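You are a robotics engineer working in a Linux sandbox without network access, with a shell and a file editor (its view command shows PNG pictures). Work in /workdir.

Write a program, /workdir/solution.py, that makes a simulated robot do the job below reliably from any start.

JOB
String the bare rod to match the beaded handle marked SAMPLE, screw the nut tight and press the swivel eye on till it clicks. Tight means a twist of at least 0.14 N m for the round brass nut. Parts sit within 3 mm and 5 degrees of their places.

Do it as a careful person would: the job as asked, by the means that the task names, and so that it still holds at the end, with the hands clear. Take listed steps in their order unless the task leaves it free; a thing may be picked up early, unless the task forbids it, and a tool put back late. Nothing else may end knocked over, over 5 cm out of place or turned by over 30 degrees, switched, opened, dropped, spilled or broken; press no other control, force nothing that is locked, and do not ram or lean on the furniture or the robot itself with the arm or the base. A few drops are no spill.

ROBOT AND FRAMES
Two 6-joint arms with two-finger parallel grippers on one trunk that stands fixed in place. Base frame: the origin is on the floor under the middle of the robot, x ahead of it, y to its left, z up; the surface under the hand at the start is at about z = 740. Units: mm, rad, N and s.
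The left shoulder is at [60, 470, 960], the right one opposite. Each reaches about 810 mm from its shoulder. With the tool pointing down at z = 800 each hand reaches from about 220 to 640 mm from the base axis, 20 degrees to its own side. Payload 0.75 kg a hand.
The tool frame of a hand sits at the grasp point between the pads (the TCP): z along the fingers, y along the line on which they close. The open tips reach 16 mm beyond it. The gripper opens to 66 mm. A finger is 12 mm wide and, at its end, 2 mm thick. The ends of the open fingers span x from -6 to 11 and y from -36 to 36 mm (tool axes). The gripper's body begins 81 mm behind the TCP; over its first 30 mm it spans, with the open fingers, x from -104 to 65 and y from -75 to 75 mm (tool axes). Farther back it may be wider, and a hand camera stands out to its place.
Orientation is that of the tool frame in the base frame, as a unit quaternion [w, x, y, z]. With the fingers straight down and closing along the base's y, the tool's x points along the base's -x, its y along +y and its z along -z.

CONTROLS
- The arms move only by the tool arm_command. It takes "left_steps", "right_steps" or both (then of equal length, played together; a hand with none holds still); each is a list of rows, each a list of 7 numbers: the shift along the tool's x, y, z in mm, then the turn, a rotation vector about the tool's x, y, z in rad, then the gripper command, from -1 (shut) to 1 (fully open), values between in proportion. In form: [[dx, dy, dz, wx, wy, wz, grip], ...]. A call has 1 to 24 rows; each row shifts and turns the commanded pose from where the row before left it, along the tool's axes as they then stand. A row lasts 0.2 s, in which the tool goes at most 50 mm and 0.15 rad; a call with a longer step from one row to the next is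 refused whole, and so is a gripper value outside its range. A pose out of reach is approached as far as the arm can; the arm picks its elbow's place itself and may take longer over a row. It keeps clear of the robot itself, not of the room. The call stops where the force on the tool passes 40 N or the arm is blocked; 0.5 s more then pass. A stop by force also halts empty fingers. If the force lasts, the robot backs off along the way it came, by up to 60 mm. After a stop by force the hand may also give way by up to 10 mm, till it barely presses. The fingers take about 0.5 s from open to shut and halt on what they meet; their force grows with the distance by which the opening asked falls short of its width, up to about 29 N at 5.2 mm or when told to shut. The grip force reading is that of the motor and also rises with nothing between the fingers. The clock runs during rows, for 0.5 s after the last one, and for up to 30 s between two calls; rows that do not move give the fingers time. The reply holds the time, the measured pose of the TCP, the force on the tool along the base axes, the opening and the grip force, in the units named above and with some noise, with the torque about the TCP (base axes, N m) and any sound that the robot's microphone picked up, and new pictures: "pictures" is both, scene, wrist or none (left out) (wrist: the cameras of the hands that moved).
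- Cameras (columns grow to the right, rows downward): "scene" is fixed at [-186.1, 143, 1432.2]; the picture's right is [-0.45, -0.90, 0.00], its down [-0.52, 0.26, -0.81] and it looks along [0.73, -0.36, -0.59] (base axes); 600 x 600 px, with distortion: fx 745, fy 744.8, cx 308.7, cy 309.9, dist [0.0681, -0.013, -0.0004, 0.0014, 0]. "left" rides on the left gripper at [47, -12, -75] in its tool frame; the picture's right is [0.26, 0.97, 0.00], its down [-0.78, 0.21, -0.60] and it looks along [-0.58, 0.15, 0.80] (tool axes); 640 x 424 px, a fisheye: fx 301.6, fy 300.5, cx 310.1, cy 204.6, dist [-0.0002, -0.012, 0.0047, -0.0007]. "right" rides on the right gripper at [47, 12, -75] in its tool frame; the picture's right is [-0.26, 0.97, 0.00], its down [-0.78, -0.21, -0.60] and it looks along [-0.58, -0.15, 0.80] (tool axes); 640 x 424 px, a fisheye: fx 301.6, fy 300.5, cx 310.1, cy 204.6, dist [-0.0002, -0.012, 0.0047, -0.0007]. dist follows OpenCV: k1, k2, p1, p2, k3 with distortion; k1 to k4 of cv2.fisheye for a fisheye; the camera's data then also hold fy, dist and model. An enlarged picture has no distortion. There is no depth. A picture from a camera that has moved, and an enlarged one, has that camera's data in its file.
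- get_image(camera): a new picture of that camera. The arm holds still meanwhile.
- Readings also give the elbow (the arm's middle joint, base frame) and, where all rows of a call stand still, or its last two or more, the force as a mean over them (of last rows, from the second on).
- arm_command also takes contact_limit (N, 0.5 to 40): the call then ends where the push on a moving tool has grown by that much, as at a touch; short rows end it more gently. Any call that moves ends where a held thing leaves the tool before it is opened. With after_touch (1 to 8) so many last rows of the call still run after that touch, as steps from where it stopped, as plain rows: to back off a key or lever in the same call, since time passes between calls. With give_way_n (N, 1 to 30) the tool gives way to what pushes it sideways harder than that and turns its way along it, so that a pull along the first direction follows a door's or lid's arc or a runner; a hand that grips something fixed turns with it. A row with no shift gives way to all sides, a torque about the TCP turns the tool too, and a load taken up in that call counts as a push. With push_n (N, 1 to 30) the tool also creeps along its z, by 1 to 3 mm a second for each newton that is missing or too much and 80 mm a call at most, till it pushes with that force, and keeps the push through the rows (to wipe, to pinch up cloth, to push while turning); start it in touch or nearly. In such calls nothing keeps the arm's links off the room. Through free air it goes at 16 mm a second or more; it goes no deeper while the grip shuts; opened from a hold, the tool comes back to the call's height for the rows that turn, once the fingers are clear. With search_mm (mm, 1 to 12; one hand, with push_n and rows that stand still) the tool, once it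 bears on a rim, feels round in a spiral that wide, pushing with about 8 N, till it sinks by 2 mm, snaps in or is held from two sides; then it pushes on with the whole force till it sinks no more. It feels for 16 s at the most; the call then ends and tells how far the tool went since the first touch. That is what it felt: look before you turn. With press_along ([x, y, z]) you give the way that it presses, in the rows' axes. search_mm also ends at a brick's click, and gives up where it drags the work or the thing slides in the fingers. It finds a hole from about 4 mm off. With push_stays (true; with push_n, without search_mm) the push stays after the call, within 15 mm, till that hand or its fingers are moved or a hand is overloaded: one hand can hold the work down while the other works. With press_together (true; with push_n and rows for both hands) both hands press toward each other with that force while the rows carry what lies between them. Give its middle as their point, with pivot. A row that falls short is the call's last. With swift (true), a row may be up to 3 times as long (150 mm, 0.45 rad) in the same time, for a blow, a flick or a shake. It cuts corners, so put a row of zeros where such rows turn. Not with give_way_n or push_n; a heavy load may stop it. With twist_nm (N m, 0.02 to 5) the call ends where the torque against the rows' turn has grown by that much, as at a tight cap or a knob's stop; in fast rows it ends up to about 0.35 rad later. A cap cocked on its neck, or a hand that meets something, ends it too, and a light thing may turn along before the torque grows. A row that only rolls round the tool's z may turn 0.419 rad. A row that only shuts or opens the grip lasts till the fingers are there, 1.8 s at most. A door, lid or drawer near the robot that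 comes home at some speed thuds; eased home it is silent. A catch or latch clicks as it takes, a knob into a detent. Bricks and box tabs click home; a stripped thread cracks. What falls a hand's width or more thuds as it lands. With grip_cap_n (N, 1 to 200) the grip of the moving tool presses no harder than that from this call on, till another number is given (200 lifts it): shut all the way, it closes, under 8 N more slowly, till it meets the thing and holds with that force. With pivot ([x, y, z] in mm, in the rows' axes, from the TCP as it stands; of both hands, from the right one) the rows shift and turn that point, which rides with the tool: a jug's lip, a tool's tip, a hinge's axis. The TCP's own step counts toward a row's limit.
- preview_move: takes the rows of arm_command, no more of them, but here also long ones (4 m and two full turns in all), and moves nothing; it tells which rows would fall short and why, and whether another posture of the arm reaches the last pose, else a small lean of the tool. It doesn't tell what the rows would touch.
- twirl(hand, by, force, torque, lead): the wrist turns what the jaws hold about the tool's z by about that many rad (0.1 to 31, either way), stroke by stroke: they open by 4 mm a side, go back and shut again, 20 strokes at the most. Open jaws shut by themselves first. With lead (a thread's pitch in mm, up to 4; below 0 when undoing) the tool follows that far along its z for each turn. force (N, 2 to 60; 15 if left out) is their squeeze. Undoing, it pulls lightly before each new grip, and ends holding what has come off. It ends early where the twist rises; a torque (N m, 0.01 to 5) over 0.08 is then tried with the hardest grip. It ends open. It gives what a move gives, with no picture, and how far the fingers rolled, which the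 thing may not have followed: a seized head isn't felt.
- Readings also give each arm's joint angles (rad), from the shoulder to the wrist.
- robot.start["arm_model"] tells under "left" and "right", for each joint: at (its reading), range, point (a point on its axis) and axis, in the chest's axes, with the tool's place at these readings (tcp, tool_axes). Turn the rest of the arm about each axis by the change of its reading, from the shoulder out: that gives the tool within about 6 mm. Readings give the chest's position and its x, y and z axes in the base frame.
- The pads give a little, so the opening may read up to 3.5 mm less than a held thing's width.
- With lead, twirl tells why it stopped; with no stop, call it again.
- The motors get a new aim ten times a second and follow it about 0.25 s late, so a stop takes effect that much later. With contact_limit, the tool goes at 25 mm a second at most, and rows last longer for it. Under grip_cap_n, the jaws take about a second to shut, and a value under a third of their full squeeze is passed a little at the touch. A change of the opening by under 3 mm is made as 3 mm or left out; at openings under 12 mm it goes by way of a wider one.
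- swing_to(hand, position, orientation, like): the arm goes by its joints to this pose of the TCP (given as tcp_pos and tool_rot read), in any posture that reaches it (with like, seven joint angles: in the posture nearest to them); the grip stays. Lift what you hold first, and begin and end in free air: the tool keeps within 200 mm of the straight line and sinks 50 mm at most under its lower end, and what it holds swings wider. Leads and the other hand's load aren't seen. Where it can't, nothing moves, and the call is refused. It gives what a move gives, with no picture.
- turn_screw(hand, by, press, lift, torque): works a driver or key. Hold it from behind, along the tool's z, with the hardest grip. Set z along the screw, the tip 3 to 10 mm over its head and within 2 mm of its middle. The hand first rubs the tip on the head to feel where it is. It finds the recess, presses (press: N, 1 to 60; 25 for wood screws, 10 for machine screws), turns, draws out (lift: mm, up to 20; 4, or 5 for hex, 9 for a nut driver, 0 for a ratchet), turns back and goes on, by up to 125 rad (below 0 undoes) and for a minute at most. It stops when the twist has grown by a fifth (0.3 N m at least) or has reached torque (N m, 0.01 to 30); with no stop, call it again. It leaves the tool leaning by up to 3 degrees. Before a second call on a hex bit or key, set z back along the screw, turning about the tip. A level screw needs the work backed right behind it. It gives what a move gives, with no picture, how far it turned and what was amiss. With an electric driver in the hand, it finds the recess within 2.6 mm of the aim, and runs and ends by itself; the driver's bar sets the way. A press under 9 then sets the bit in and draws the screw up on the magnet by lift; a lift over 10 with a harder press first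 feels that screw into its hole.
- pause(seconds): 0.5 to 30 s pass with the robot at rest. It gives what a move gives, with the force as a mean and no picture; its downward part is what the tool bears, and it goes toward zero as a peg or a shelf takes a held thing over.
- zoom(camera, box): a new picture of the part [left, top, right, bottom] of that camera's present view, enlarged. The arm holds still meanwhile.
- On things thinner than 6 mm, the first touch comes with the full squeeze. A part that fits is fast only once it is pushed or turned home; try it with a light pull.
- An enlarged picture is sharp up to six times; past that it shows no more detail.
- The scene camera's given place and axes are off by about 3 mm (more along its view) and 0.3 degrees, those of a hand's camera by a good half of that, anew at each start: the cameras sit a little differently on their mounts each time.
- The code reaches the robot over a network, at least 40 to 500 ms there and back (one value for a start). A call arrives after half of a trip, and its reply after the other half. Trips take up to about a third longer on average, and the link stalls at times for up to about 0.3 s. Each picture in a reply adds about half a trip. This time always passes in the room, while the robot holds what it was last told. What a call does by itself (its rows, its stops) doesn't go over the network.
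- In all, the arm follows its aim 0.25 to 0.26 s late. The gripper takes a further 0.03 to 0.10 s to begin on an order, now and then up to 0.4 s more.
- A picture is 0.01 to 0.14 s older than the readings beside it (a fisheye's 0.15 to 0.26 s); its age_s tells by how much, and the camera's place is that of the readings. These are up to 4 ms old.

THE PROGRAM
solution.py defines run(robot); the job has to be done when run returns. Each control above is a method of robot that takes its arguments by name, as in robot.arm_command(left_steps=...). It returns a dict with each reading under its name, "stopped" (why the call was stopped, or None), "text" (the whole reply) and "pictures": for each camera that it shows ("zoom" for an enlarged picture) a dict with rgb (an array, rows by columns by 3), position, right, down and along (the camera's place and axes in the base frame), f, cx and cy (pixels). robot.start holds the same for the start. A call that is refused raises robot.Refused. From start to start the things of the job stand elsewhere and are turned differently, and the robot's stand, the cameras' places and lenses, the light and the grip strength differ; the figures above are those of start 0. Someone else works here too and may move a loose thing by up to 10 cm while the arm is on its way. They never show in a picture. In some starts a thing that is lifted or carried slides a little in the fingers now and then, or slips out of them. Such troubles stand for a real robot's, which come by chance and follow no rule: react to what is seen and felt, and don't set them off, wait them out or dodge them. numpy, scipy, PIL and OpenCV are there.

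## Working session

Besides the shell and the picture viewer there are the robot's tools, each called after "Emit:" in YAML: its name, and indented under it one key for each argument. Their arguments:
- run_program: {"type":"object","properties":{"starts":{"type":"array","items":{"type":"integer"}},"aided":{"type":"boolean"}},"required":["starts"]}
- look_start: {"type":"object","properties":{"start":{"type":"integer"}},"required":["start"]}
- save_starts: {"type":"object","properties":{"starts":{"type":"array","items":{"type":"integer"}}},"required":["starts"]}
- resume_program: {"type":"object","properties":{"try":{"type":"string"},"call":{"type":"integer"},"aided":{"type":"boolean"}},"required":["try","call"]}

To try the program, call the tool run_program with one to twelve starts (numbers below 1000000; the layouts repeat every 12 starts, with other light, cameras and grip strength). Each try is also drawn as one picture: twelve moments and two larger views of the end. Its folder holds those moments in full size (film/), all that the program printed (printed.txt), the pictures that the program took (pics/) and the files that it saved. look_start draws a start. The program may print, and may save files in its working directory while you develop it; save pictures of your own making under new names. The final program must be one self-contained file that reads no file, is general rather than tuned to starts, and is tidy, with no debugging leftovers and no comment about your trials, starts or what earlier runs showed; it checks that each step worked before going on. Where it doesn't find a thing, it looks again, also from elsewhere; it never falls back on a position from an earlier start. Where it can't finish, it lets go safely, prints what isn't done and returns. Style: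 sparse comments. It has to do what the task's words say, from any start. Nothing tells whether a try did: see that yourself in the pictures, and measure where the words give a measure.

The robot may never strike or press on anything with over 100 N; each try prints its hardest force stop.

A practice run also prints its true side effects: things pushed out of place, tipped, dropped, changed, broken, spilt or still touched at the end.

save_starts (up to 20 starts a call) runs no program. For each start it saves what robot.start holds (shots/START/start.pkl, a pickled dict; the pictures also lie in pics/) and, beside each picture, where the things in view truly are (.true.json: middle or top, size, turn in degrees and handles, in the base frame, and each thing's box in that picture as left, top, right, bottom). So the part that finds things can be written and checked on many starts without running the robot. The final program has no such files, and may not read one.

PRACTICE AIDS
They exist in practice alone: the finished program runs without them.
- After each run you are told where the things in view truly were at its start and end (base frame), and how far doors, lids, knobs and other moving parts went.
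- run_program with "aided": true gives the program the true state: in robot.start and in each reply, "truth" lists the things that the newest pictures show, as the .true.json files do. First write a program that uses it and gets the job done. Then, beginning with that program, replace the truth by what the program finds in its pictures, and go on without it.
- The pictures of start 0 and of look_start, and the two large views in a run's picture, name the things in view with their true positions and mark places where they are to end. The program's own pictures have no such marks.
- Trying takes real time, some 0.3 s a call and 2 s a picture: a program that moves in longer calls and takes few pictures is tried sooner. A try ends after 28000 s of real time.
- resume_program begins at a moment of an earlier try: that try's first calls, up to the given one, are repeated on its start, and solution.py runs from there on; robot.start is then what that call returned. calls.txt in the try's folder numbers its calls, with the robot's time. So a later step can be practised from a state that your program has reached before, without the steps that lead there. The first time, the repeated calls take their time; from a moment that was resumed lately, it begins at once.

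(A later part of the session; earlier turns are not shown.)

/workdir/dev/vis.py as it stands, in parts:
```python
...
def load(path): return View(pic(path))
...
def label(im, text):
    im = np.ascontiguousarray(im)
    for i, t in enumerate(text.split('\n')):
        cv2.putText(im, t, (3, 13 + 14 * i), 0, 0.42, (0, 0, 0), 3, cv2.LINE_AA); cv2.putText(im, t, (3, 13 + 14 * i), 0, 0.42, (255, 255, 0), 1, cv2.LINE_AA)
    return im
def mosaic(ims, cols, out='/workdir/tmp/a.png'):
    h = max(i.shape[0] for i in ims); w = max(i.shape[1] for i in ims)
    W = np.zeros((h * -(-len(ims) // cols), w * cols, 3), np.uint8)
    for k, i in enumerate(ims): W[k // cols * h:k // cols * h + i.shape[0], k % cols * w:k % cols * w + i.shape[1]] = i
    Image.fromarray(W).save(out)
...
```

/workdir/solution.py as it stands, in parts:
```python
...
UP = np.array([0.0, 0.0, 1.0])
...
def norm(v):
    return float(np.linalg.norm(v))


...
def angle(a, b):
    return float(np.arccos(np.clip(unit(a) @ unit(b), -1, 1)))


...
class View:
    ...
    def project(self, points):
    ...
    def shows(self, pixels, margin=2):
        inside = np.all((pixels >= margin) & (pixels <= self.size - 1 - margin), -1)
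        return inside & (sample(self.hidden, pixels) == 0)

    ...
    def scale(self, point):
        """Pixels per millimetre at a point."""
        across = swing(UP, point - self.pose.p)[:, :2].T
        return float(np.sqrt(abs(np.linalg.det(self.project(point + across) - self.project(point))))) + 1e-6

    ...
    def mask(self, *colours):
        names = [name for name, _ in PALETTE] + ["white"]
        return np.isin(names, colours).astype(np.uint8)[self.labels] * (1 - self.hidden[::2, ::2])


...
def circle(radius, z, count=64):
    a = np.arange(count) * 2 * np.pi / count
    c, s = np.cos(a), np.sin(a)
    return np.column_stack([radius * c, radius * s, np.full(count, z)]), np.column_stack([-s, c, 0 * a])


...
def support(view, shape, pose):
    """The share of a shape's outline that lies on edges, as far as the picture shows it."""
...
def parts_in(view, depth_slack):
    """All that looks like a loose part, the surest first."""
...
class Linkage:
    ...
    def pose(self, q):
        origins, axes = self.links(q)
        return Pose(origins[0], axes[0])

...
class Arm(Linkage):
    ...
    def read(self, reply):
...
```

```bash
cd /workdir && cat src/cc_parts.py && cat src/b_cam.py && cat tmp/t60.py
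```

```text
# ---------------------------------------------------------------- finding the loose parts

FORMS = {"brown": ["bead"], "black": ["bead"], "yellow": ["bead"], "red": ["long"], "cream": ["spacer"],
         "teal": ["spacer"], "pink": ["spacer"], "brass": ["cup", "nut", "eye"]}
GLARE = {"brass": ("cream", "yellow", "white"), "cream": ("white",), "pink": ("white",)}
GLARE_ANGLE = 0.12  # A level face mirrors the lamps when it is seen from straight above.
HELD, LIKELY, SURE = 0.33, 0.45, 0.58
FLIP = turn([np.pi, 0, 0])
CLOSE = (1.4, 1, 0.7, 0.5, 0.35, 0.35)


class Part:
    """A loose part; `up` tells which way its z has to point on the rod (0: either)."""

    def __init__(self, colour, form, pose=None, score=0.0, up=0):
        self.colour, self.form, self.pose, self.score, self.up = colour, form, pose, score, up
        self.mark, self.failed = None, []

    def __str__(self):
        return f"{self.colour} {'bead' if self.form == 'long' else self.form}"

    def resembles(self, other):
        return str(self) == str(other) and (self.form != "cup" or self.pose.z @ other.pose.z > 0)

    @property
    def shape(self):
        return SHAPES[self.form]

    @property
    def skin(self):
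        return self.pose(self.shape.skin)

    @property
    def axis(self):
        """The bore's direction, upward."""
        return self.pose.z * np.copysign(1, self.pose.z[2])

    @property
    def mouth(self):
        """For a held part: the end of the bore that meets the rod, with z up the bore and y along the closing line."""
        z = self.up * self.pose.z
        x = unit(np.cross([0, 1, 0], z))
        return Pose(self.pose.p + z * self.shape.foot, np.column_stack([x, np.cross(z, x), z]))

    @property
    def flat(self):
        return angle(self.axis, UP) < 0.15


def surest(*parts):
    return max(parts, key=lambda part: part.score)


def silhouette(view, shape, pose):
    mask = np.zeros(view.labels.shape, np.uint8)
    for body in shape.bodies:
        view.paint(mask, pose(body))
    return mask


def grown(mask, pixels):
    return cv2.distanceTransform(1 - mask, cv2.DIST_L2, 3) <= pixels


def likeness(view, colour, form, pose, known=False):
    """How well (0 to 1) a part at this pose explains the picture's edges and colours."""
    shape, scale = SHAPES[form], view.scale(pose.p) / 2
    inside, seen = silhouette(view, shape, pose), view.hidden[::2, ::2] == 0
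    mask = view.mask(colour, *GLARE.get(colour, ()))
    around = grown(inside, 3 * scale + 2) & ~grown(inside, 0.7 * scale + 1) & seen
    inside = (inside > 0) & seen
    if not inside.any() or not around.any():
        return 0.0
    own, white, bright = view.mask(colour), view.mask("white"), view.small[..., 1] > 215
    glare = white | (bright > own) * (colour == "brass")
    filled = min(1.0, mask[inside].mean() / 0.55, np.average(own[inside], weights=1 - 0.96 * glare[inside]) / 0.2)
    if known:
        filled, mask = max(filled, 0.65), own
    elif colour == "cream" and angle(view.pose.p - pose.p, UP) < GLARE_ANGLE:
        filled *= 0.6
    if colour == "cream":
        foreign = view.mask("pink") | (view.mask("brass") > bright)
        filled *= np.interp(foreign[inside].mean(), (0.03, 0.07), (1, 0.3))
    if form == "cup" and angle(pose.p - view.pose.p, pose.z) < 0.5:
        filled *= min(1.0, 0.4 + 2 * support(view, CUP_BASE, pose))
    return support(view, shape, pose) * filled * (1 - 0.6 * (mask > white)[around].mean())


def attitudes(form, level):
    """Ways for a part to lie: at level 0 the usual ones, then leaning on something, then on its side."""
    if form == "eye":
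        ways = [[(1.8, 0)], [(1.45, 0), (2.1, 0)], [(0, 0), (1.75, 0.6), (1.75, -0.6)]][level]
        return [turn(UP * a) @ turn([tilt, 0, 0]) @ turn(UP * roll) for tilt, roll in ways
                for a in np.arange(24) * np.pi / 12]
    tilt, count = [(0, 1), (0.62, 7), (1.5, 8)][level]
    ends = [np.eye(3), FLIP] if form == "cup" else [np.eye(3)]
    return [turn(tilt * heading(a)) @ end for a in np.arange(count) * (np.pi if level == 2 else 2 * np.pi) / count
            for end in ends]


def shifts(view, shape, pose, spread, pitch):
    """Places within `spread` mm across the line of sight, and how well the shape's outline meets edges at each."""
    _, pixels, normals, _ = drawn(view, shape, pose)
    steps = np.arange(-(spread // pitch), spread // pitch + 1) * pitch
    places = pose.p + np.array(list(product(steps, steps))) @ swing(UP, pose.p - view.pose.p)[:, :2].T
    grid = pixels[:, None] + view.project(places) - view.project(pose.p)
    height = edge_heights(view, grid, normals, 0.6 * pitch * view.scale(pose.p)) * view.shows(grid)
    return places, (height / (height + 10)).mean(0)


def first_guesses(view, form, level, point):
    shape, guesses = SHAPES[form], []
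    middle = view.on_level(view.project(point), BENCH + 4 - shape.foot)
    for R in attitudes(form, level):
        pose = Pose(middle - 0.37 * (shape.top + shape.foot) * R[:, Z], R)
        places, merit = shifts(view, shape, pose, min(12, 0.6 * shape.extent), 1.5)
        guesses.append((merit.max(), Pose(places[merit.argmax()], R)))
    return [pose for _, pose in sorted(guesses, key=lambda guess: -guess[0])[:4]]


def recognise(view, colour, point, depth_slack, forms=None, enough=0.72):
    """The part of a colour that best explains the blob at a point."""
    best = Part(colour, FORMS[colour][0], Pose(point), 0.0)
    for level in range(3):
        rough = []
        for form in forms or FORMS[colour]:
            for pose in first_guesses(view, form, level, point):
                pose = fit(view, SHAPES[form], pose, (3, 2.2, 1.6, 1.1, 0.8), depth_slack, 0.1 if form == "eye" else 0.3)
                rough.append((support(view, SHAPES[form], pose), form, pose))
        for _, form, pose in sorted(rough, key=lambda r: -r[0])[:3]:
            pose = fit(view, SHAPES[form], pose, CLOSE, depth_slack)
            afloat = max(0, abs(pose(SHAPES[form].skin)[:, Z].min() - BENCH - 4) - 12)
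            best = surest(best, Part(colour, form, pose, likeness(view, colour, form, pose) - 0.02 * level - 0.03 * afloat))
        if best.form == "cup":
            best = surest(best, refit(view, Part(colour, "cup", best.pose @ Pose(2 * UP, FLIP)), depth_slack))
        if best.score > enough:
            break
    return best


def blobs(view, colours, size=8.0):
    """Places at bench height where the picture has a patch of these colours, by default about as large as a part."""
    mask = view.mask(*colours).astype(np.float32)
    scale = view.scale(view.on_level(view.size / 2, BENCH)) / 2
    shrink = float(np.clip(4 / size / scale, 0.05, 1))
    mask = cv2.resize(mask, None, fx=shrink, fy=shrink, interpolation=cv2.INTER_AREA)
    sigma = max(size * scale * shrink, 1.0)
    heat = cv2.GaussianBlur(mask, (0, 0), sigma, borderType=cv2.BORDER_CONSTANT) - cv2.GaussianBlur(mask, (0, 0), 3 * sigma)
    peak = cv2.dilate(heat, np.ones((2 * int(1.5 * sigma) + 1,) * 2, np.uint8))
    rows, columns = np.nonzero((heat == peak) & (heat > 0.2))
    pixels = (np.column_stack([columns, rows]) + 0.5) * view.size[0] / mask.shape[1] - 0.5
    return [view.on_level(pixel, BENCH + 10) for pixel in pixels]


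def bores(view):
    """Places where a spot as large as a bore lies amid white-out."""
    _, _, stats, middles = cv2.connectedComponentsWithStats(np.uint8(view.small.min(-1) < 225), connectivity=4)
    points = view.on_level(2 * np.nan_to_num(middles), BENCH + 10)
    return [point for point, area in zip(points[1:], stats[1:, cv2.CC_STAT_AREA]) if 3 < area / view.scale(point) ** 2 < 25]


def refit(view, part, depth_slack):
    """The same part, fitted again from near its last pose."""
    pose = fit(view, part.shape, part.pose, (4, 3, 2), depth_slack, 0.02)
    pose = fit(view, part.shape, pose, (2, *CLOSE), depth_slack)
    return Part(part.colour, part.form, pose, likeness(view, part.colour, part.form, pose, part.score > SURE))


def locate(view, shape, pose, spread, depth_slack):
    """Seeks an upright shape within `spread` mm across the line of sight; returns its pose and support."""
    pitch, found = max(1.0, spread / 12), []
    places, merit = shifts(view, shape, pose, spread, pitch)
    while len(found) < 4 and merit.max() > 0:
        place = places[merit.argmax()]
        merit[np.linalg.norm(places - place, axis=1) < 2.5 * pitch] = 0
        seen = fit(view, shape, Pose(place, pose.R), (2 * pitch, 1.5 * pitch, *CLOSE), depth_slack, 0.015)
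        found.append((seen, support(view, shape, seen)))
    return max(found, key=lambda entry: entry[1], default=(pose, 0.0))


def raised_ground(view, part):
    """Points on boards and plates about a part that lies on the bench; None if it lies on one of them."""
    scale, floor = view.scale(part.pose.p) / 2, part.skin[:, Z].min()
    free = ~grown(silhouette(view, part.shape, part.pose), 1.0 * scale)
    mask = cv2.morphologyEx(view.mask("board", "wood", "white") * free, cv2.MORPH_OPEN,
                            np.ones((int(1.5 * scale) | 1,) * 2, np.uint8))
    ring = view.project(circle(part.shape.radius + 4, floor)[0] + [*part.pose.p[:2], 0]) / 2
    if sample(mask, ring).sum() > sample(view.mask("bench") * free, ring).sum() and (part.flat or part.form == "eye"):
        return None
    steps = np.arange(-39, 40, 3)
    points = np.array([(x, y, 6.5) for x in steps for y in steps]) + [*part.pose.p[:2], floor]
    pixels = view.project(points + 1.5 * UP)
    return points[view.shows(pixels) & (sample(mask, pixels / 2) > 0)]


def parts_in(view, depth_slack):
    """All that looks like a loose part, the surest first."""
    found, whited_out = [], {"cream": bores(view) + blobs(view, ["white"]), "pink": bores(view)}
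    for colour in FORMS:
        points = blobs(view, [colour])
        for extra in whited_out.get(colour, ()):
            if all(norm(extra - point) > 7 for point in points):
                points.append(extra)
        for point in points:
            if 190 < point[X] < 860 and abs(point[Y]) < 900 and view.shows(view.project(point), 10 * view.scale(point)):
                found.append(recognise(view, colour, point, depth_slack))
                if colour == "cream":
                    found.append(recognise(view, "brass", point, depth_slack, ["cup", "nut"], 0.0))
    for part in found:
        part.score *= 1.0 if view.shows(view.project(part.pose.p)) else 0.65
    kept = []
    for part in sorted(found, key=lambda part: -part.score):
        if part.score > 0.12 and all(norm(part.skin.mean(0) - other.skin.mean(0)) > 19 for other in kept):
            kept.append(part)
    return kept


def stands_in(view):
    """For each stand in the picture: its support, its foot and the share of label yellow on it."""
    found = []
    for point in blobs(view, ["wood", "yellow"], 26):
        seen, _ = locate(view, STAND, Pose([*point[:2], BENCH]), 42, 10)
        seen = fit(view, STAND, Pose(view.on_level(view.project(seen.p), BENCH)), (3, 2, *CLOSE), 2, 0.002)
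        if view.shows(view.project(seen.p), 35 * view.scale(seen.p)):
            area = view.paint(np.zeros(view.labels.shape, np.uint8), seen(STAND.points))
            found.append((support(view, STAND, seen), seen.p, float(view.mask("yellow")[area > 0].mean())))
    return found


def find_stand(view, foot, spread):
    """The pose and support of the stand that a hand's camera sees near a place."""
    rough = [locate(view, STAND, Pose(foot + deeper * unit(foot - view.pose.p)), spread, 16)[0] for deeper in (0, -15, 15)]
    poses = [fit(view, STAND, pose, (4, 3, 2, 2, *CLOSE), 16, 0.08) for pose in rough]
    return max(((pose, support(view, STAND, pose)) for pose in poses), key=lambda seen: seen[1])


def read_beads(view, foot):
    """The colours between the brass ends of an upright handle, from below, and the share of the picture that agrees."""
    toward = np.arctan2(*(view.pose.p - foot)[1::-1])
    ring = np.array([12.5 * heading(toward + a) for a in np.linspace(-0.7, 0.7, 9)])
    pixels = view.project(foot + ring + (COLLAR + np.arange(230.0))[:, None, None] * UP) / 2
    sums = {colour: np.r_[0, np.cumsum(sample(view.mask(colour), pixels).mean(1))] for colour in FORMS}
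    ends = sums["brass"] + sums["yellow"]
    ways = {z: (ends[z] - 0.3 * z, []) for z in range(6, 23)}
    for z in range(10, 200):
        for colour, slack in product(list(FORMS)[:-1], (-1, 0, 1)):
            below = z - round(SHAPES[FORMS[colour][0]].height) + slack
            if below in ways:
                merit = ways[below][0] + sums[colour][z] - sums[colour][below] - 0.3 * (z - below) - 0.7 * abs(slack)
                ways[z] = max(ways.get(z, (-np.inf,)), (merit, ways[below][1] + [colour]))
    merit, colours, z = max((merit + ends[z + 14] - ends[z], colours, z) for z, (merit, colours) in ways.items())
    return colours, (merit + 0.3 * z) / (z + 14)


# ---------------------------------------------------------------- pictures

BENCH_TONE = np.float32([-0.26, -0.11, 4.9])
PALETTE = [(name, tone) for name, tones in {
    "bench": [(0, 0, 0), (0, 0, -0.55), (0.07, -0.04, -0.15), (-0.1, 0.02, 0)],
    "board": [(0.18, 0.16, 0.3), (0.18, 0.15, -0.1)],
    "wood": [(0.41, -0.13, 0.35), (0.43, -0.22, -0.25)],
    "brass": [(0.42, -0.46, 0.5), (0.41, -0.5, 0), (0.25, -0.62, -0.4), (0.25, -0.33, 0.7), (0.3, -0.5, -0.9)],
    "yellow": [(0.44, -1.0, 0.5), (0.43, -0.82, 0.3)],
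    "brown": [(0.64, -0.33, 0.1), (0.6, -0.15, 0.2), (0.5, -0.27, -0.75), (0.62, -0.32, -0.3)],
    "red": [(1.3, 0, 0.3), (1.15, -0.05, -0.2), (0.85, -0.04, -0.6), (0.98, 0.12, 0.5)],
    "black": [(0.25, 0.16, -0.9), (0.05, 0, -1.3), (0.25, 0.16, -0.5), (0.25, 0.12, -2.0)],
    "cream": [(0.28, 0.04, 0.6), (0.21, -0.04, -0.25), (0.25, 0, 0.1), (0.26, 0.11, 0.75)],
    "teal": [(-0.65, 0.13, 0.2), (-0.65, 0.08, -0.6), (-0.4, 0.14, 0.25)],
    "pink": [(0.65, 0.28, 0.55), (0.65, 0.28, -0.15), (0.44, 0.22, 0.72)],
}.items() for tone in tones]


class View:
    """A picture with its camera model."""

    def __init__(self, picture, pose=None):
        self.rgb = np.ascontiguousarray(picture["rgb"], np.uint8)
        self.size = np.array(self.rgb.shape[1::-1])
        u, _, v = np.linalg.svd(np.column_stack([picture[k] for k in ("right", "down", "along")]))
        self.pose = pose or Pose(picture["position"], u @ v)
        self.f = np.array([picture["f"], picture.get("fy", picture["f"])])
        self.c = np.array([picture["cx"], picture["cy"]]) - 0.5
        self.fisheye = picture.get("model") == "fisheye"
        self.k = np.array(picture.get("dist", np.zeros(5)), float)
        self.layers = {}
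        self.hidden = np.zeros(self.rgb.shape[:2], np.uint8)

    def project(self, points):
        c = (np.asarray(points, float) - self.pose.p) @ self.pose.R
        k = self.k
        if self.fisheye:
            r = np.maximum(np.hypot(c[..., 0], c[..., 1]), 1e-9)
            t = np.minimum(np.arctan2(r, c[..., 2]), 1.7)
            t2 = t * t
            xy = c[..., :2] * (t * (1 + t2 * (k[0] + t2 * (k[1] + t2 * (k[2] + t2 * k[3])))) / r)[..., None]
        else:
            xy = c[..., :2] / np.maximum(c[..., 2:], 1.0)
            if k.any():
                x, y = xy[..., 0], xy[..., 1]
                r2 = np.minimum(x * x + y * y, 1.0)
                s = 1 + r2 * (k[0] + r2 * (k[1] + r2 * k[4]))
                xy = np.stack([x * s + 2 * k[2] * x * y + k[3] * (r2 + 2 * x * x),
                               y * s + 2 * k[3] * x * y + k[2] * (r2 + 2 * y * y)], -1)
        return xy * self.f + self.c

    def rays(self, pixels):
        xy = (np.asarray(pixels, float) - self.c) / self.f
        flat = xy.reshape(-1, 1, 2)
        if self.fisheye:
            flat = cv2.fisheye.undistortPoints(flat, np.eye(3), self.k)
        elif self.k.any():
            flat = cv2.undistortPoints(flat, np.eye(3), self.k)
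        xy = flat.reshape(xy.shape)
        return unit(np.concatenate([xy, np.ones_like(xy[..., :1])], -1)) @ self.pose.R.T

    def on_level(self, pixels, z):
        d = self.rays(pixels)
        return self.pose.p + d * (z - self.pose.p[2]) / np.minimum(d[..., 2:], -1e-3)

    def shows(self, pixels, margin=2):
        inside = np.all((pixels >= margin) & (pixels <= self.size - 1 - margin), -1)
        return inside & (sample(self.hidden, pixels) == 0)

    def paint(self, mask, points):
        """Fills a mask with the picture of the convex body that the points span."""
        points = points[(points - self.pose.p) @ self.pose.z > 5]
        if len(points) > 2:
            pixels = self.project(points) * mask.shape[1] / self.size[0]
            cv2.fillConvexPoly(mask, cv2.convexHull(np.round(pixels).astype(np.int32)), 1)
        return mask

    def hiding(self, bodies):
        """Leaves what these convex bodies cover out of account."""
        for body in bodies:
            self.paint(self.hidden, body)
        return self

    def scale(self, point):
        """Pixels per millimetre at a point."""
        across = swing(UP, point - self.pose.p)[:, :2].T
        return float(np.sqrt(abs(np.linalg.det(self.project(point + across) - self.project(point))))) + 1e-6

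    @cached_property
    def pyramid(self):
        r, g, b = np.moveaxis(np.sqrt(self.rgb.astype(np.float32) + 6) * 20, -1, 0)
        layers = [np.dstack([(r + g + b) / 3, r - g, (r + g) / 2 - b])]
        for _ in range(3):
            layers.append(cv2.pyrDown(layers[-1]))
        return layers

    def slopes(self, pixels, blur):
        """Colour gradients along x and y, as step heights at the given blur."""
        level = max(0, int(round(2 * np.log2(blur))))
        octave = min(max(level - 1, 0) // 2, 3)
        if level not in self.layers:
            sigma = 0.9 * 2 ** (level / 2 - octave)
            soft = cv2.GaussianBlur(self.pyramid[octave], (0, 0), sigma)
            self.layers[level] = [cv2.Sobel(soft, -1, dx, 1 - dx, scale=np.hypot(sigma, 0.8) * 2.5 / 8) for dx in (1, 0)]
        return [sample(layer, pixels / 2 ** octave) for layer in self.layers[level]]

    @cached_property
    def small(self):
        return cv2.pyrDown(self.rgb)

    @cached_property
    def labels(self):
        """At half size, each pixel's nearest palette entry; one more than the last stands for white-out."""
        tones = tones_of(np.log(self.small + np.float32(8)))
        green = np.all(abs(tones - BENCH_TONE) < [0.15, 0.12, 0.7], -1)
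        bench = np.median(tones[green], 0) if green.mean() > 0.03 else BENCH_TONE
        known = np.array([tone for _, tone in PALETTE]) + bench
        light, excess = known[:, [0, 2, 1]] * [1, 0, 1], np.arange(0, 0.9, 0.06)[:, None]
        clipped = tones_of(np.minimum(light - light.max(1, keepdims=True) + excess[..., None], 0))
        clipped[..., 2] = known[:, 2] - excess
        labels, burnt = nearest(tones, known), self.small.max(-1) > 250
        labels[burnt] = nearest(tones[burnt], clipped.reshape(-1, 3)) % len(PALETTE)
        labels[np.all(self.small > [248, 248, 208], -1)] = len(PALETTE)
        return labels

    def mask(self, *colours):
        names = [name for name, _ in PALETTE] + ["white"]
        return np.isin(names, colours).astype(np.uint8)[self.labels] * (1 - self.hidden[::2, ::2])


def tones_of(light):
    """Red over green, blue over green and brightness, from the logarithms of red, green and blue."""
    return np.stack([light[..., 0] - light[..., 1], light[..., 2] - light[..., 1], light.max(-1)], -1)


def nearest(tones, known):
    known, weight = np.float32(known), np.float32([1, 1, 0.1])
    return (known ** 2 @ weight - 2 * tones @ (known * weight).T).argmin(-1)


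def sample(image, pixels):
    pixels = np.asarray(pixels, np.float32)
    grid = pixels if pixels.ndim == 3 else pixels.reshape(1, -1, 2)
    out = cv2.remap(image, grid, None, cv2.INTER_LINEAR, borderMode=cv2.BORDER_REPLICATE)
    return out.reshape(pixels.shape[:-1] + image.shape[2:])


def track(before, after, zoomed, point, size):
    """Finds the patch about a point in a later, zoomed view; returns how well it matches and its shift (mm)."""
    half, pixel = np.round(np.multiply(size, before.scale(point) / 2)).astype(int), before.project(point)
    patch = cv2.getRectSubPix(before.rgb, (2 * half + 1).tolist(), pixel.tolist())
    matches = cv2.matchTemplate(cv2.resize(after.rgb, None, fx=zoomed, fy=zoomed), patch, cv2.TM_CCOEFF_NORMED)
    _, best, _, corner = cv2.minMaxLoc(matches)
    return best, (corner + half - pixel) / before.scale(point)


exec(open('dev/vis.py').read())
col={'bench':(0,90,0),'board':(90,110,160),'wood':(200,160,110),'brass':(200,160,0),'yellow':(255,255,0),'brown':(120,60,0),'red':(255,0,0),'black':(0,0,0),'cream':(255,255,255),'teal':(0,200,200),'pink':(255,130,200),'white':(150,255,150)}
d='runs/034_start72'; a=[];b=[]; p0=np.array([259,-187,744.])
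for f in sorted(glob.glob(d+'/pics/*.png')):
    v=load(f)
    if '/000_' in f or not v.shows(v.project(p0),-10*v.scale(p0)) or (p0-v.pose.p)@v.pose.z<0: continue
    ps=[recognise(v,'teal',p,25) for p in blobs(v,['teal']) if norm(p-p0)<70]
    print(f[-13:],v.pose.p.round(),[(round(float(p.score),2),p.pose.p.round(),round(support(v,p.shape,p.pose),2)) for p in ps])
    im=v.rgb.copy(); cv2.circle(im,tuple(map(int,v.project(p0))),int(40*v.scale(p0)),(255,0,255),2)
    a.append(label(cv2.resize(im,(260,260),interpolation=cv2.INTER_AREA),f[-13:]))
    b.append(cv2.resize(sum(v.mask(c)[...,None]*np.uint8(k) for c,k in col.items()),(260,260),interpolation=0))
mosaic(a[:5]+b[:5],len(a[:5]))
```

```bash
cd /workdir && cat src/a_head.py src/f_room.py && cat mk.sh dev/final.py dev/vis.py; ls runs/034_start72 runs/034_start72/pics | head -150; wc -l runs/034_start72/calls.txt
```

```text
"""Strings a bare rod like the SAMPLE handle, screws the nut tight and presses the swivel eye on."""
from functools import cached_property
from itertools import islice, product

import cv2
import numpy as np
from scipy.spatial import cKDTree
from scipy.spatial.transform import Rotation

X, Y, Z = 0, 1, 2
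UP = np.array([0.0, 0.0, 1.0])
BENCH = 740.0


def unit(v):
    v = np.asarray(v, float)
    return v / np.maximum(np.linalg.norm(v, axis=-1, keepdims=True), 1e-12)


def norm(v):
    return float(np.linalg.norm(v))


def turn(vector):
    return cv2.Rodrigues(np.asarray(vector, float))[0]


def turn_of(matrix):
    return Rotation.from_matrix(matrix).as_rotvec()


def angle(a, b):
    return float(np.arccos(np.clip(unit(a) @ unit(b), -1, 1)))


def swing(a, b):
    """The least rotation that takes direction a to direction b."""
    axis = np.cross(a, b)
    if norm(axis) < 1e-9:
        axis = np.cross(a, [0.6, 0.8, 0.1])
    return turn(unit(axis) * angle(a, b))


def square_to(axis, direction):
    return unit(direction - axis * (axis @ direction)[..., None])


def heading(azimuth):
    return np.array([np.cos(azimuth), np.sin(azimuth), 0.0])


class Pose:
    def __init__(self, p, R=None):
        self.p = np.array(p, float)
        self.R = np.eye(3) if R is None else np.array(R, float)

    def __call__(self, points):
        return np.asarray(points, float) @ self.R.T + self.p

    def __matmul__(self, other):
        return Pose(self(other.p), self.R @ other.R)

    def inverse(self):
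        return Pose(-self.R.T @ self.p, self.R.T)

    def shifted(self, by):
        return Pose(self.p + by, self.R)

    def turned(self, R, about=None):
        about = self.p if about is None else about
        return Pose(about + R @ (self.p - about), R @ self.R)

    @property
    def z(self):
        return self.R[..., Z]


# ---------------------------------------------------------------- the room and the ways through it

def balls(points, radius):
    points = np.reshape(points, (-1, 3))
    return np.column_stack([points, np.full(len(points), radius)])


DECK_EDGE = np.array([180.0, 0.0, 833.0])
DECK = np.vstack([balls([DECK_EDGE + (-0.8 * r, y, -0.8 * r - down) for y in np.arange(-600, 601, 1.2 * r)], r)
                  for r, down in ((10, 0), (30, 25))])


def stand_balls(foot):
    slabs = [(PLATE, PLATE[Z]), (BLOCK, BLOCK[Z]), (BLOCK, 30)]
    return balls([foot + (x, y, z - 3) for (a, b, _), z in slabs
                  for x in np.linspace(2.5 - a, a - 2.5, int(a / 2.5))
                  for y in np.linspace(2.5 - b, b - 2.5, int(b / 2.5))
                  if min(a - abs(x), b - abs(y)) < (20 if z == PLATE[Z] else 3)], 3.3)


def post_balls(place, top, radius, bottom=BENCH + 40):
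    return balls([(*place[:2], z) for z in np.arange(top - radius / 2, bottom, -radius * 0.7)], radius)


class Grasp:
    """A way to take a part: the tool's axes, its place relative to the part's middle, and the opening to come with."""

    def __init__(self, R, offset, opening, cost):
        self.R, self.offset, self.opening, self.cost = R, offset, opening, cost

    def over(self, part, height=0.0):
        return Pose(part.pose.p + self.offset + height * square_to(self.R[:, Y], UP), self.R)


def grips(part):
    """Tool axes and offsets that put the pads on a part's round wall, clear of what it rests on, and how poor each is."""
    axis = UP if part.flat else part.axis
    on_end = axis[Z] > 0.5
    normal = axis if on_end else UP
    depth = min(7.0, (-part.shape.foot if on_end else part.shape.radius - 1.5) - 1.4)
    level = heading(0) if part.flat else unit(np.cross(axis, UP))
    grid = np.meshgrid(np.arange(48) * np.pi / 24, np.arange(-2, 3) * depth / 50, np.arange(-14, 15) * 0.07)
    around, skew, lean = (v.reshape(-1, 1) for v in grid)
    y = unit(np.cos(around) * level + np.sin(around) * np.cross(axis, level) + skew * axis)
    z = np.cos(lean) * square_to(y, -UP) + np.sin(lean) * np.cross(y, square_to(y, -UP))
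    x = np.cross(y, z)
    slant = -x @ normal[:, None]
    aside = 3 * np.clip(slant / 0.4, -1, 1)
    ends = ((4.75 - abs(aside)) * abs(slant) - depth) * square_to(y, normal) - aside * x
    floor = part.shape.foot if part.flat else part.skin[:, Z].min() - part.pose.p[Z]
    lift = np.maximum(0, floor + 1.3 - ends[:, Z] + 4.75 * abs(x[:, Z]) + (part.shape.radius + 8) * abs(y[:, Z]))
    good = (abs(y[:, Z]) < 0.55) & (lift < 0.7 * depth)
    axes = np.stack([x, y, z], -1)
    return axes[good], (ends + np.outer(lift, UP) - axes @ ENDS)[good], (8 * abs(skew[:, 0]) + 2 * lift / depth)[good]


def shortfall(value, wanted):
    return np.maximum(0.0, 1 - value / wanted) ** 2


def plan_grasp(arm, part, solid, maybe, bias, slack=0.0, near=None):
    """The best way to take a part among solid balls, shunning the `maybe` balls; bias(axes) adds costs of its own."""
    axes, offsets, costs = grips(part)
    heights = np.array([[0], [20], [45], [80]]) * square_to(axes[..., Y], UP)[:, None]
    ways = arm.joints(Pose(part.pose.p + offsets[:, None] + heights, axes[:, None]))
    ease, q = np.minimum(arm.ease(ways), 3 * (ways[..., 2] - 0.26)).min(1), ways[:, 0]
    costs += bias(axes) + 1.5 * np.arccos(-axes[:, Z, Z].clip(-1)) ** 2 + 0.06 * q[:, 5] ** 2 + 0.05 * q[:, 3] ** 2
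    costs += 2 * shortfall(ease, 0.42) + 1.5 * shortfall(ease, 0.06)
    if part.flat:
        costs += 2 * shortfall(np.linalg.norm((offsets + axes @ arm.mount.p)[:, :2], axis=1) / 140, 2 * GLARE_ANGLE)
    if near is not None:
        costs += 0.3 * abs(q - near)[:, [3, 5]].sum(1)
    best, width = None, 2 * part.shape.radius
    hoop = balls(part.pose(part.shape.skin[part.shape.skin[:, Z] > 8]) if part.form == "eye" else [], 0)
    for k in sorted(np.flatnonzero(ease > -0.025), key=lambda k: costs[k]):
        cost, postures = costs[k], ways[k]
        if best and cost > best.cost:
            break
        gaps = arm.gaps(postures[:1], width + 9, solid)[0]
        if gaps.min() + slack < 0.3 or best and cost + 5 * shortfall(gaps[:, FINGER_BOXES:].min(), 32) > best.cost:
            continue
        cost += 3 * shortfall(arm.gaps(postures[:1], width + 2, hoop)[0].min(), 1.5)
        cost += 2 * shortfall(sight_gap(arm.pose(postures[2])(arm.mount.p), part.pose.p, solid), 12)
        for spare in (16, 9):
            gaps, lowest = arm.gaps(postures, width + spare, solid)
            fingers, body = gaps[:, :FINGER_BOXES].min() + slack, gaps[:, FINGER_BOXES:].min()
            if fingers < 0.3 or body + slack < 3 or lowest[:, FINGER_BOXES:].min() < BENCH + 14:
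                continue
            total = (cost + 0.04 * (16 - spare) + 3 * shortfall(fingers, 7) + 5 * shortfall(body, 32)
                     + 2 * shortfall(arm.gaps(postures[:1], width + spare, maybe)[0].min(), 5))
            if not best or total < best.cost:
                best = Grasp(axes[k], offsets[k], width + spare, total)
            if total - cost < 0.25:
                break
    return best


def sight_gap(eye, point, solid):
    """How near the line of sight passes to any ball, leaving out its last stretch."""
    along, length = unit(point - eye), norm(point - eye)
    ahead = np.clip((solid[:, :3] - eye) @ along, 0, length - 25)
    return float((np.linalg.norm(solid[:, :3] - eye - ahead[:, None] * along, axis=1) - solid[:, 3]).min(initial=60))


def plan_view(arm, point, direction, distance, solid):
    """A pose from which the hand camera sees a point, about along this direction and from this far; or None."""
    gaze = unit([-0.26, -0.07 * np.sign(arm.mount.p[Y]), 1])
    ways = []
    for yaw, lean, roll, far in product(np.arange(-4, 5) * 0.35, np.arange(-3, 6) * 0.17, (-0.7, 0, 0.7),
                                        (0.8, 1, 1.3, 1.7)):
        R = leaning(arm.azimuth(point) + yaw, lean, roll)
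        cost = 6 * angle(R @ gaze, direction) ** 2 + abs(far - 1) + 0.1 * roll ** 2 + 0.1 * yaw ** 2
        ways.append((cost, Pose(point - R @ (far * distance * gaze + arm.mount.p), R)))
    best = (np.inf, None)
    for cost, pose in sorted(ways, key=lambda way: way[0]):
        if cost > best[0]:
            break
        q = arm.joints(pose)
        if arm.ease(q) > 0.15 and q[2] > 0.36 and headroom(arm, q[None], solid)[0] > 30:
            others = solid[np.linalg.norm(solid[:, :2] - point[:2], axis=1) > 10]
            cost += 2 * shortfall(sight_gap(pose(arm.mount.p), point, others), 25)
            best = min(best, (cost, pose), key=lambda way: way[0])
    return best[1]


def subdivide(arm, corners, pace):
    postures = [corners[0]]
    for a, b in zip(corners, corners[1:]):
        origins, axes = arm.links(np.linspace(a, b, 5))
        length = max(np.linalg.norm(np.diff(path, axis=0), axis=1).sum()
                     for path in (*origins[:2], 250 * axes[0][..., X], 250 * axes[0][..., Y]))
        postures += list(np.linspace(a, b, int(length / pace) + 2)[1:])
    return np.array(postures)


def headroom(arm, postures, solid):
    """For each posture, how far the arm and its load are from everything."""
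    gaps, lowest = arm.gaps(postures, max(arm.jaws, arm.opening), solid)
    room = np.minimum(gaps, lowest - BENCH - 8).min(1)
    if arm.load:
        origins, axes = arm.links(postures)
        middle = origins[0] + axes[0] @ arm.load.pose.p
        nearest = (np.linalg.norm(middle[:, None] - solid[:, :3], axis=-1) - solid[:, 3]).min(1)
        room = np.minimum(room, np.minimum(nearest, middle[:, Z] - BENCH - 8) - arm.load.shape.extent)
    return room


def plan_way(arm, goal, solid):
    """Postures at the corners of a way from where the arm is to a goal posture."""
    start = arm.q
    ends = headroom(arm, np.array([start, goal]), solid)

    def cost(vias):
        if any(arm.ease(via) < min(0.0, arm.ease(start), arm.ease(goal)) for via in vias):
            return np.inf, 0.0
        postures = subdivide(arm, [start, *vias, goal], 20)
        steps = np.arange(len(postures))
        wanted = np.minimum(35, np.minimum(ends[0] + 2 * steps, ends[1] + 2 * steps[::-1]))
        room = headroom(arm, postures, solid)
        spare = (room - np.minimum(wanted - 4, wanted * 0.55)).min()
        return len(postures) + (np.maximum(wanted - room, 0) ** 2).sum() / 8, spare

    def detours(q):
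        raised = q + np.array([0, -1, 0, 0, 1, 0]) * max(0.1, (BENCH + 330 - arm.pose(q).p[Z]) / 480)
        tucked = [arm.joints(Pose([*(arm.shoulder + 290 * heading(q[0]))[:2], z], leaning(q[0], 0, q[5] / 2)))
                  for z in (max(arm.pose(q).p[Z], BENCH + 110), BENCH + 330)]
        above = arm.joints(Pose([*arm.pose(q).p[:2], BENCH + 330], arm.pose(q).R))
        return q, np.clip(raised, *arm.limits), np.r_[q[0], raised[1], q[2:]], above, *tucked

    best, vias = cost([]), []
    if best[0] > len(subdivide(arm, [start, goal], 20)) + 2:
        pairs = [(len(subdivide(arm, [start, *pair, goal], 20)), pair) for pair in product(detours(start), detours(goal))]
        for length, pair in sorted(pairs, key=lambda entry: entry[0]):
            if length < best[0] and (tried := cost(pair))[0] < best[0]:
                best, vias = tried, pair
        vias = np.array(vias) if len(vias) else np.linspace(start, goal, 4)[1:3]
        chance = np.random.default_rng(0)
        for attempt in range(200):
            if attempt > 12 and best[1] > 0:
                break
            other = vias + chance.normal(0, 0.15, vias.shape) * chance.integers(0, 2, vias.shape)
            if (tried := cost(other))[0] < best[0]:
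                best, vias = tried, other
    if best[1] < 0:
        raise Setback(f"no clear way for the {arm.name} arm")
    return [start, *vias, goal]


def travel(arm, pose, solid):
    """Takes the tool to a pose round whatever is in the way, the slower the nearer it comes to things."""
    goal = arm.joints(pose)
    if arm.ease(goal) < -0.04:
        raise Setback(f"the {arm.name} arm can't go there")
    arm.take_aim()
    if abs(goal - arm.q).max() < 0.025:
        return
    postures = subdivide(arm, plan_way(arm, goal, solid), 8)
    pace = np.interp(np.arange(len(postures)), np.arange(0, len(postures), 3),
                     np.clip(headroom(arm, postures[::3], solid) - 8, 9, 32))
    clock = np.cumsum(8 / np.minimum(pace, 10 + 4 * np.arange(len(postures))[::-1]))
    ticks = np.linspace(clock[0], clock[-1], int(clock[-1] - clock[0]) + 2)[1:]
    arm.follow(list(np.column_stack([np.interp(ticks, clock, joint) for joint in postures.T])))


#!/bin/sh
# usage: mk.sh [dev files]; builds the development solution.py
cd /workdir && cat src/*.py "$@" dev/rec.py > solution.py && python3 -m py_compile solution.py
"""builds the final solution.py from src/"""
import glob,re,ast
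s=''.join(open(f).read() for f in sorted(glob.glob('/workdir/src/*.py')))
s=''.join(l for l in s.splitlines(True) if not re.match(r'\s*(dbg|save)\(',l))
s=re.sub(r'\n{4,}','\n\n\n',s).rstrip()+'\n'
assert not re.search(r'\b(dbg|REC|save|truth|open\()',s)
t=ast.parse(s); open('/workdir/solution.py','w').write(s)
for f in ast.walk(t):
    if isinstance(f,ast.FunctionDef):
        st={n.id for n in ast.walk(f) if isinstance(n,ast.Name) and isinstance(n.ctx,ast.Store)}|{a.arg for a in f.args.args}
        ld={n.id for n in ast.walk(f) if isinstance(n,ast.Name) and isinstance(n.ctx,ast.Load)}
        if st-ld-{'_','self'}: print('unused in',f.name,st-ld-{'_','self'})
used={n.id for n in ast.walk(t) if isinstance(n,ast.Name) and isinstance(n.ctx,ast.Load)}|{n.attr for n in ast.walk(t) if isinstance(n,ast.Attribute) and isinstance(n.ctx,ast.Load)}
made={n.name for n in ast.walk(t) if isinstance(n,(ast.FunctionDef,ast.ClassDef))}|{n.attr for n in ast.walk(t) if isinstance(n,ast.Attribute) and isinstance(n.ctx,ast.Store)}|{n.id for b in t.body if isinstance(b,ast.Assign) for n in ast.walk(b) if isinstance(n,ast.Name) and isinstance(n.ctx,ast.Store)}
print('never read',made-used); L=s.splitlines(); print(len(L),'lines; over 120:',sum(len(l)>120 for l in L),'over 135:',sum(len(l)>135 for l in L))
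import sys, json, glob, pickle, os
import numpy as np, cv2
from PIL import Image
np.set_printoptions(precision=2, suppress=True, linewidth=200)
_src = ''.join(open(f).read() for f in sorted(glob.glob('/workdir/src/*.py')))
open('/workdir/tmp/_sol.py', 'w').write(_src)
exec(compile(_src, '/workdir/tmp/_sol.py', 'exec'))
def dbg(*a): pass
def pic(path):
    path = path[:-4] if path.endswith('.png') else path
    d = json.load(open(path + '.json')); d['rgb'] = np.asarray(Image.open(path + '.png').convert('RGB')); return d
def load(path): return View(pic(path))
def overlay(view, items, size=None, crop=None):
    im = view.rgb.copy(); k = 2
    im = cv2.resize(im, None, fx=k, fy=k, interpolation=cv2.INTER_CUBIC)
    for shape, pose in items:
        _, px, _, outer = drawn(view, shape, pose)
        for p, o in zip((px + 0.5) * k - 0.5, outer):
            if np.abs(p).max() < 5000: cv2.circle(im, (int(p[0] * 16), int(p[1] * 16)), 40, (255, 0, 255) if o else (0, 255, 255), -1, cv2.LINE_AA, 4)
    if crop:
        c = view.project(items[0][1].p) * k; r = crop * view.scale(items[0][1].p) * k
        im = cv2.getRectSubPix(im, (int(2 * r), int(2 * r)), tuple(float(x) for x in c))
    if size: im = cv2.resize(im, (size, int(size * im.shape[0] / im.shape[1])), interpolation=cv2.INTER_AREA)
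    return im
def label(im, text):
    im = np.ascontiguousarray(im)
    for i, t in enumerate(text.split('\n')):
        cv2.putText(im, t, (3, 13 + 14 * i), 0, 0.42, (0, 0, 0), 3, cv2.LINE_AA); cv2.putText(im, t, (3, 13 + 14 * i), 0, 0.42, (255, 255, 0), 1, cv2.LINE_AA)
    return im
def mosaic(ims, cols, out='/workdir/tmp/a.png'):
    h = max(i.shape[0] for i in ims); w = max(i.shape[1] for i in ims)
    W = np.zeros((h * -(-len(ims) // cols), w * cols, 3), np.uint8)
    for k, i in enumerate(ims): W[k // cols * h:k // cols * h + i.shape[0], k % cols * w:k % cols * w + i.shape[1]] = i
    Image.fromarray(W).save(out)
KINDS={'brass end cup':('cup','brass'),'brown bead':('bead','brown'),'black bead':('bead','black'),'yellow bead':('bead','yellow'),'long red bead':('long','red'),'cream spacer':('spacer','cream'),'teal spacer':('spacer','teal'),'pink spacer':('spacer','pink'),'round brass nut':('nut','brass'),'swivel eye':('eye','brass')}
def truth_of(d):
    T={}
    for n,name,kw,r in pickle.load(open(d+'/log.pkl','rb')):
        for t in r.get('truth') or []:
            if not any(k[0]==t['name'] and norm(np.array(k[1])-t['centre'])<5 for k in T): T[t['name'],tuple(t['centre'])]=t
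    return list(T.values())
def pics_of(d):
    """(file, camera, last reading) for each picture after the start"""
    fs=[f for f in sorted(glob.glob(d+'/pics/*.png'),key=lambda f:int(os.path.basename(f).split('_')[0])) if '/000_' not in f]; out=[]; last=None
    for n,name,kw,r in pickle.load(open(d+'/log.pkl','rb')):
        if 'right_tcp_pos' in r: last=r
        if name in ('zoom','get_image') and len(out)<len(fs): out.append((fs[len(out)],kw['camera'],dict(last,n=n)))
    return out
class Stub:
    def __init__(s, d):
        s.d = d; s.pics = {r['n']: f for f, c, r in pics_of(d)}; s.n = 0; s.t = 0
        s.start = dict(pickle.load(open(d + '/log.pkl', 'rb'))[0][3])
        s.start['pictures'] = {c: dict(p, rgb=np.zeros((600, 600, 3) if c == 'scene' else (424, 640, 3), 'uint8')) for c, p in s.start['pictures'].items()}
    def zoom(s, camera, box): return {'pictures': {'zoom': pic(s.pics[s.n])}}
def restore(d, n):
    global REC
    class U(pickle.Unpickler):
        def persistent_load(s, n): return globals()[n]
    job = U(open(f'{d}/job{n}.pkl', 'rb')).load(); REC = job.robot = Stub(d); REC.n = n
    for a in job.arms: a.robot = REC; a.lens['rgb'] = np.zeros((424, 640, 3), 'uint8')
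    return job
def saves(d): return sorted(int(f.split('job')[-1][:-4]) for f in glob.glob(d + '/job*.pkl'))
runs/034_start72:
calls.txt
film
film.png
pics
printed.txt
solution.py

runs/034_start72/pics:
000_left.json
000_left.png
000_right.json
000_right.png
000_scene.json
000_scene.png
008_zoom.json
008_zoom.png
010_zoom.json
010_zoom.png
011_zoom.json
011_zoom.png
012_zoom.json
012_zoom.png
014_zoom.json
014_zoom.png
016_zoom.json
016_zoom.png
017_zoom.json
017_zoom.png
019_zoom.json
019_zoom.png
021_zoom.json
021_zoom.png
023_zoom.json
023_zoom.png
025_zoom.json
025_zoom.png
026_zoom.json
026_zoom.png
028_zoom.json
028_zoom.png
030_zoom.json
030_zoom.png
031_zoom.json
031_zoom.png
033_zoom.json
033_zoom.png
035_zoom.json
035_zoom.png
038_zoom.json
038_zoom.png
040_zoom.json
040_zoom.png
042_zoom.json
042_zoom.png
045_zoom.json
045_zoom.png
047_zoom.json
047_zoom.png
050_zoom.json
050_zoom.png
052_zoom.json
052_zoom.png
055_zoom.json
055_zoom.png
064_zoom.json
064_zoom.png
066_zoom.json
066_zoom.png
068_zoom.json
068_zoom.png
079_zoom.json
079_zoom.png
081_zoom.json
081_zoom.png
083_zoom.json
083_zoom.png
086_zoom.json
086_zoom.png
092_zoom.json
092_zoom.png
095_zoom.json
095_zoom.png
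097_zoom.json
097_zoom.png
107_zoom.json
107_zoom.png
109_zoom.json
109_zoom.png
112_zoom.json
112_zoom.png
115_zoom.json
115_zoom.png
123_zoom.json
123_zoom.png
126_zoom.json
126_zoom.png
128_zoom.json
128_zoom.png
138_zoom.json
138_zoom.png
140_zoom.json
140_zoom.png
142_zoom.json
142_zoom.png
144_zoom.json
144_zoom.png
151_zoom.json
151_zoom.png
153_zoom.json
153_zoom.png
155_zoom.json
155_zoom.png
165_zoom.json
165_zoom.png
167_zoom.json
167_zoom.png
169_zoom.json
169_zoom.png
172_zoom.json
172_zoom.png
174_zoom.json
174_zoom.png
177_zoom.json
177_zoom.png
181_zoom.json
181_zoom.png
183_zoom.json
183_zoom.png
186_zoom.json
186_zoom.png
190_zoom.json
190_zoom.png
192_zoom.json
192_zoom.png
194_zoom.json
194_zoom.png
197_zoom.json
197_zoom.png
200_zoom.json
200_zoom.png
204_zoom.json
204_zoom.png
206_zoom.json
206_zoom.png
208_zoom.json
208_zoom.png
210_zoom.json
210_zoom.png
213_zoom.json
328 runs/034_start72/calls.txt
```

```bash
cd /workdir && cmp solution.py tmp/final_034.py && diff -rq src tmp/src_034; cat runs/034_start72/printed.txt; cat > tmp/t61.py <<'E'
exec(open('dev/vis.py').read())
col={'bench':(0,90,0),'board':(90,110,160),'wood':(200,160,110),'brass':(200,160,0),'yellow':(255,255,0),'brown':(120,60,0),'red':(255,0,0),'black':(0,0,0),'cream':(255,255,255),'teal':(0,200,200),'pink':(255,130,200),'white':(150,255,150)}
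d='runs/034_start72'; a=[];b=[]; p0=np.array([259,-187,744.])
for f in sorted(glob.glob(d+'/pics/*.png')):
    v=load(f)
    if '/000_' in f or v.pose.p[0]<-100 or not v.shows(v.project(p0),-10*v.scale(p0)) or (p0-v.pose.p)@v.pose.z<0: continue
    ps=[p for p in parts_in(v,8) if norm(p.pose.p-p0)<70]
    print(f[-13:],v.pose.p.round(),round(angle(v.pose.p-p0,UP),2),[(str(p),round(float(p.score),2),p.pose.p.round(),round(support(v,p.shape,p.pose),2)) for p in ps])
    im=v.rgb.copy(); cv2.circle(im,tuple(map(int,v.project(p0))),int(40*v.scale(p0)),(255,0,255),2)
    a.append(label(cv2.resize(im,(320,320),interpolation=cv2.INTER_AREA),f[-13:]))
    b.append(cv2.resize(sum(v.mask(c)[...,None]*np.uint8(k) for c,k in col.items()),(320,320),interpolation=0))
mosaic(a[:5]+b[:5],len(a[:5]))
E
OMP_NUM_THREADS=1 timeout 500 python3 tmp/t61.py
```

```text
Not done: string the rod, tighten the nut, press the eye on (no teal spacer was found).
/172_zoom.png [ 223. -148. 1113.] 0.14 []
/183_zoom.png [ 255. -330. 1114.] 0.37 [('black bead', 0.27, array([ 296., -209.,  753.]), 0.43)]
/215_zoom.png [ 368. -296. 1115.] 0.39 []
/309_zoom.png [ 252. -169. 1115.] 0.05 []
/353_zoom.png [ 265. -308. 1113.] 0.32 []
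```

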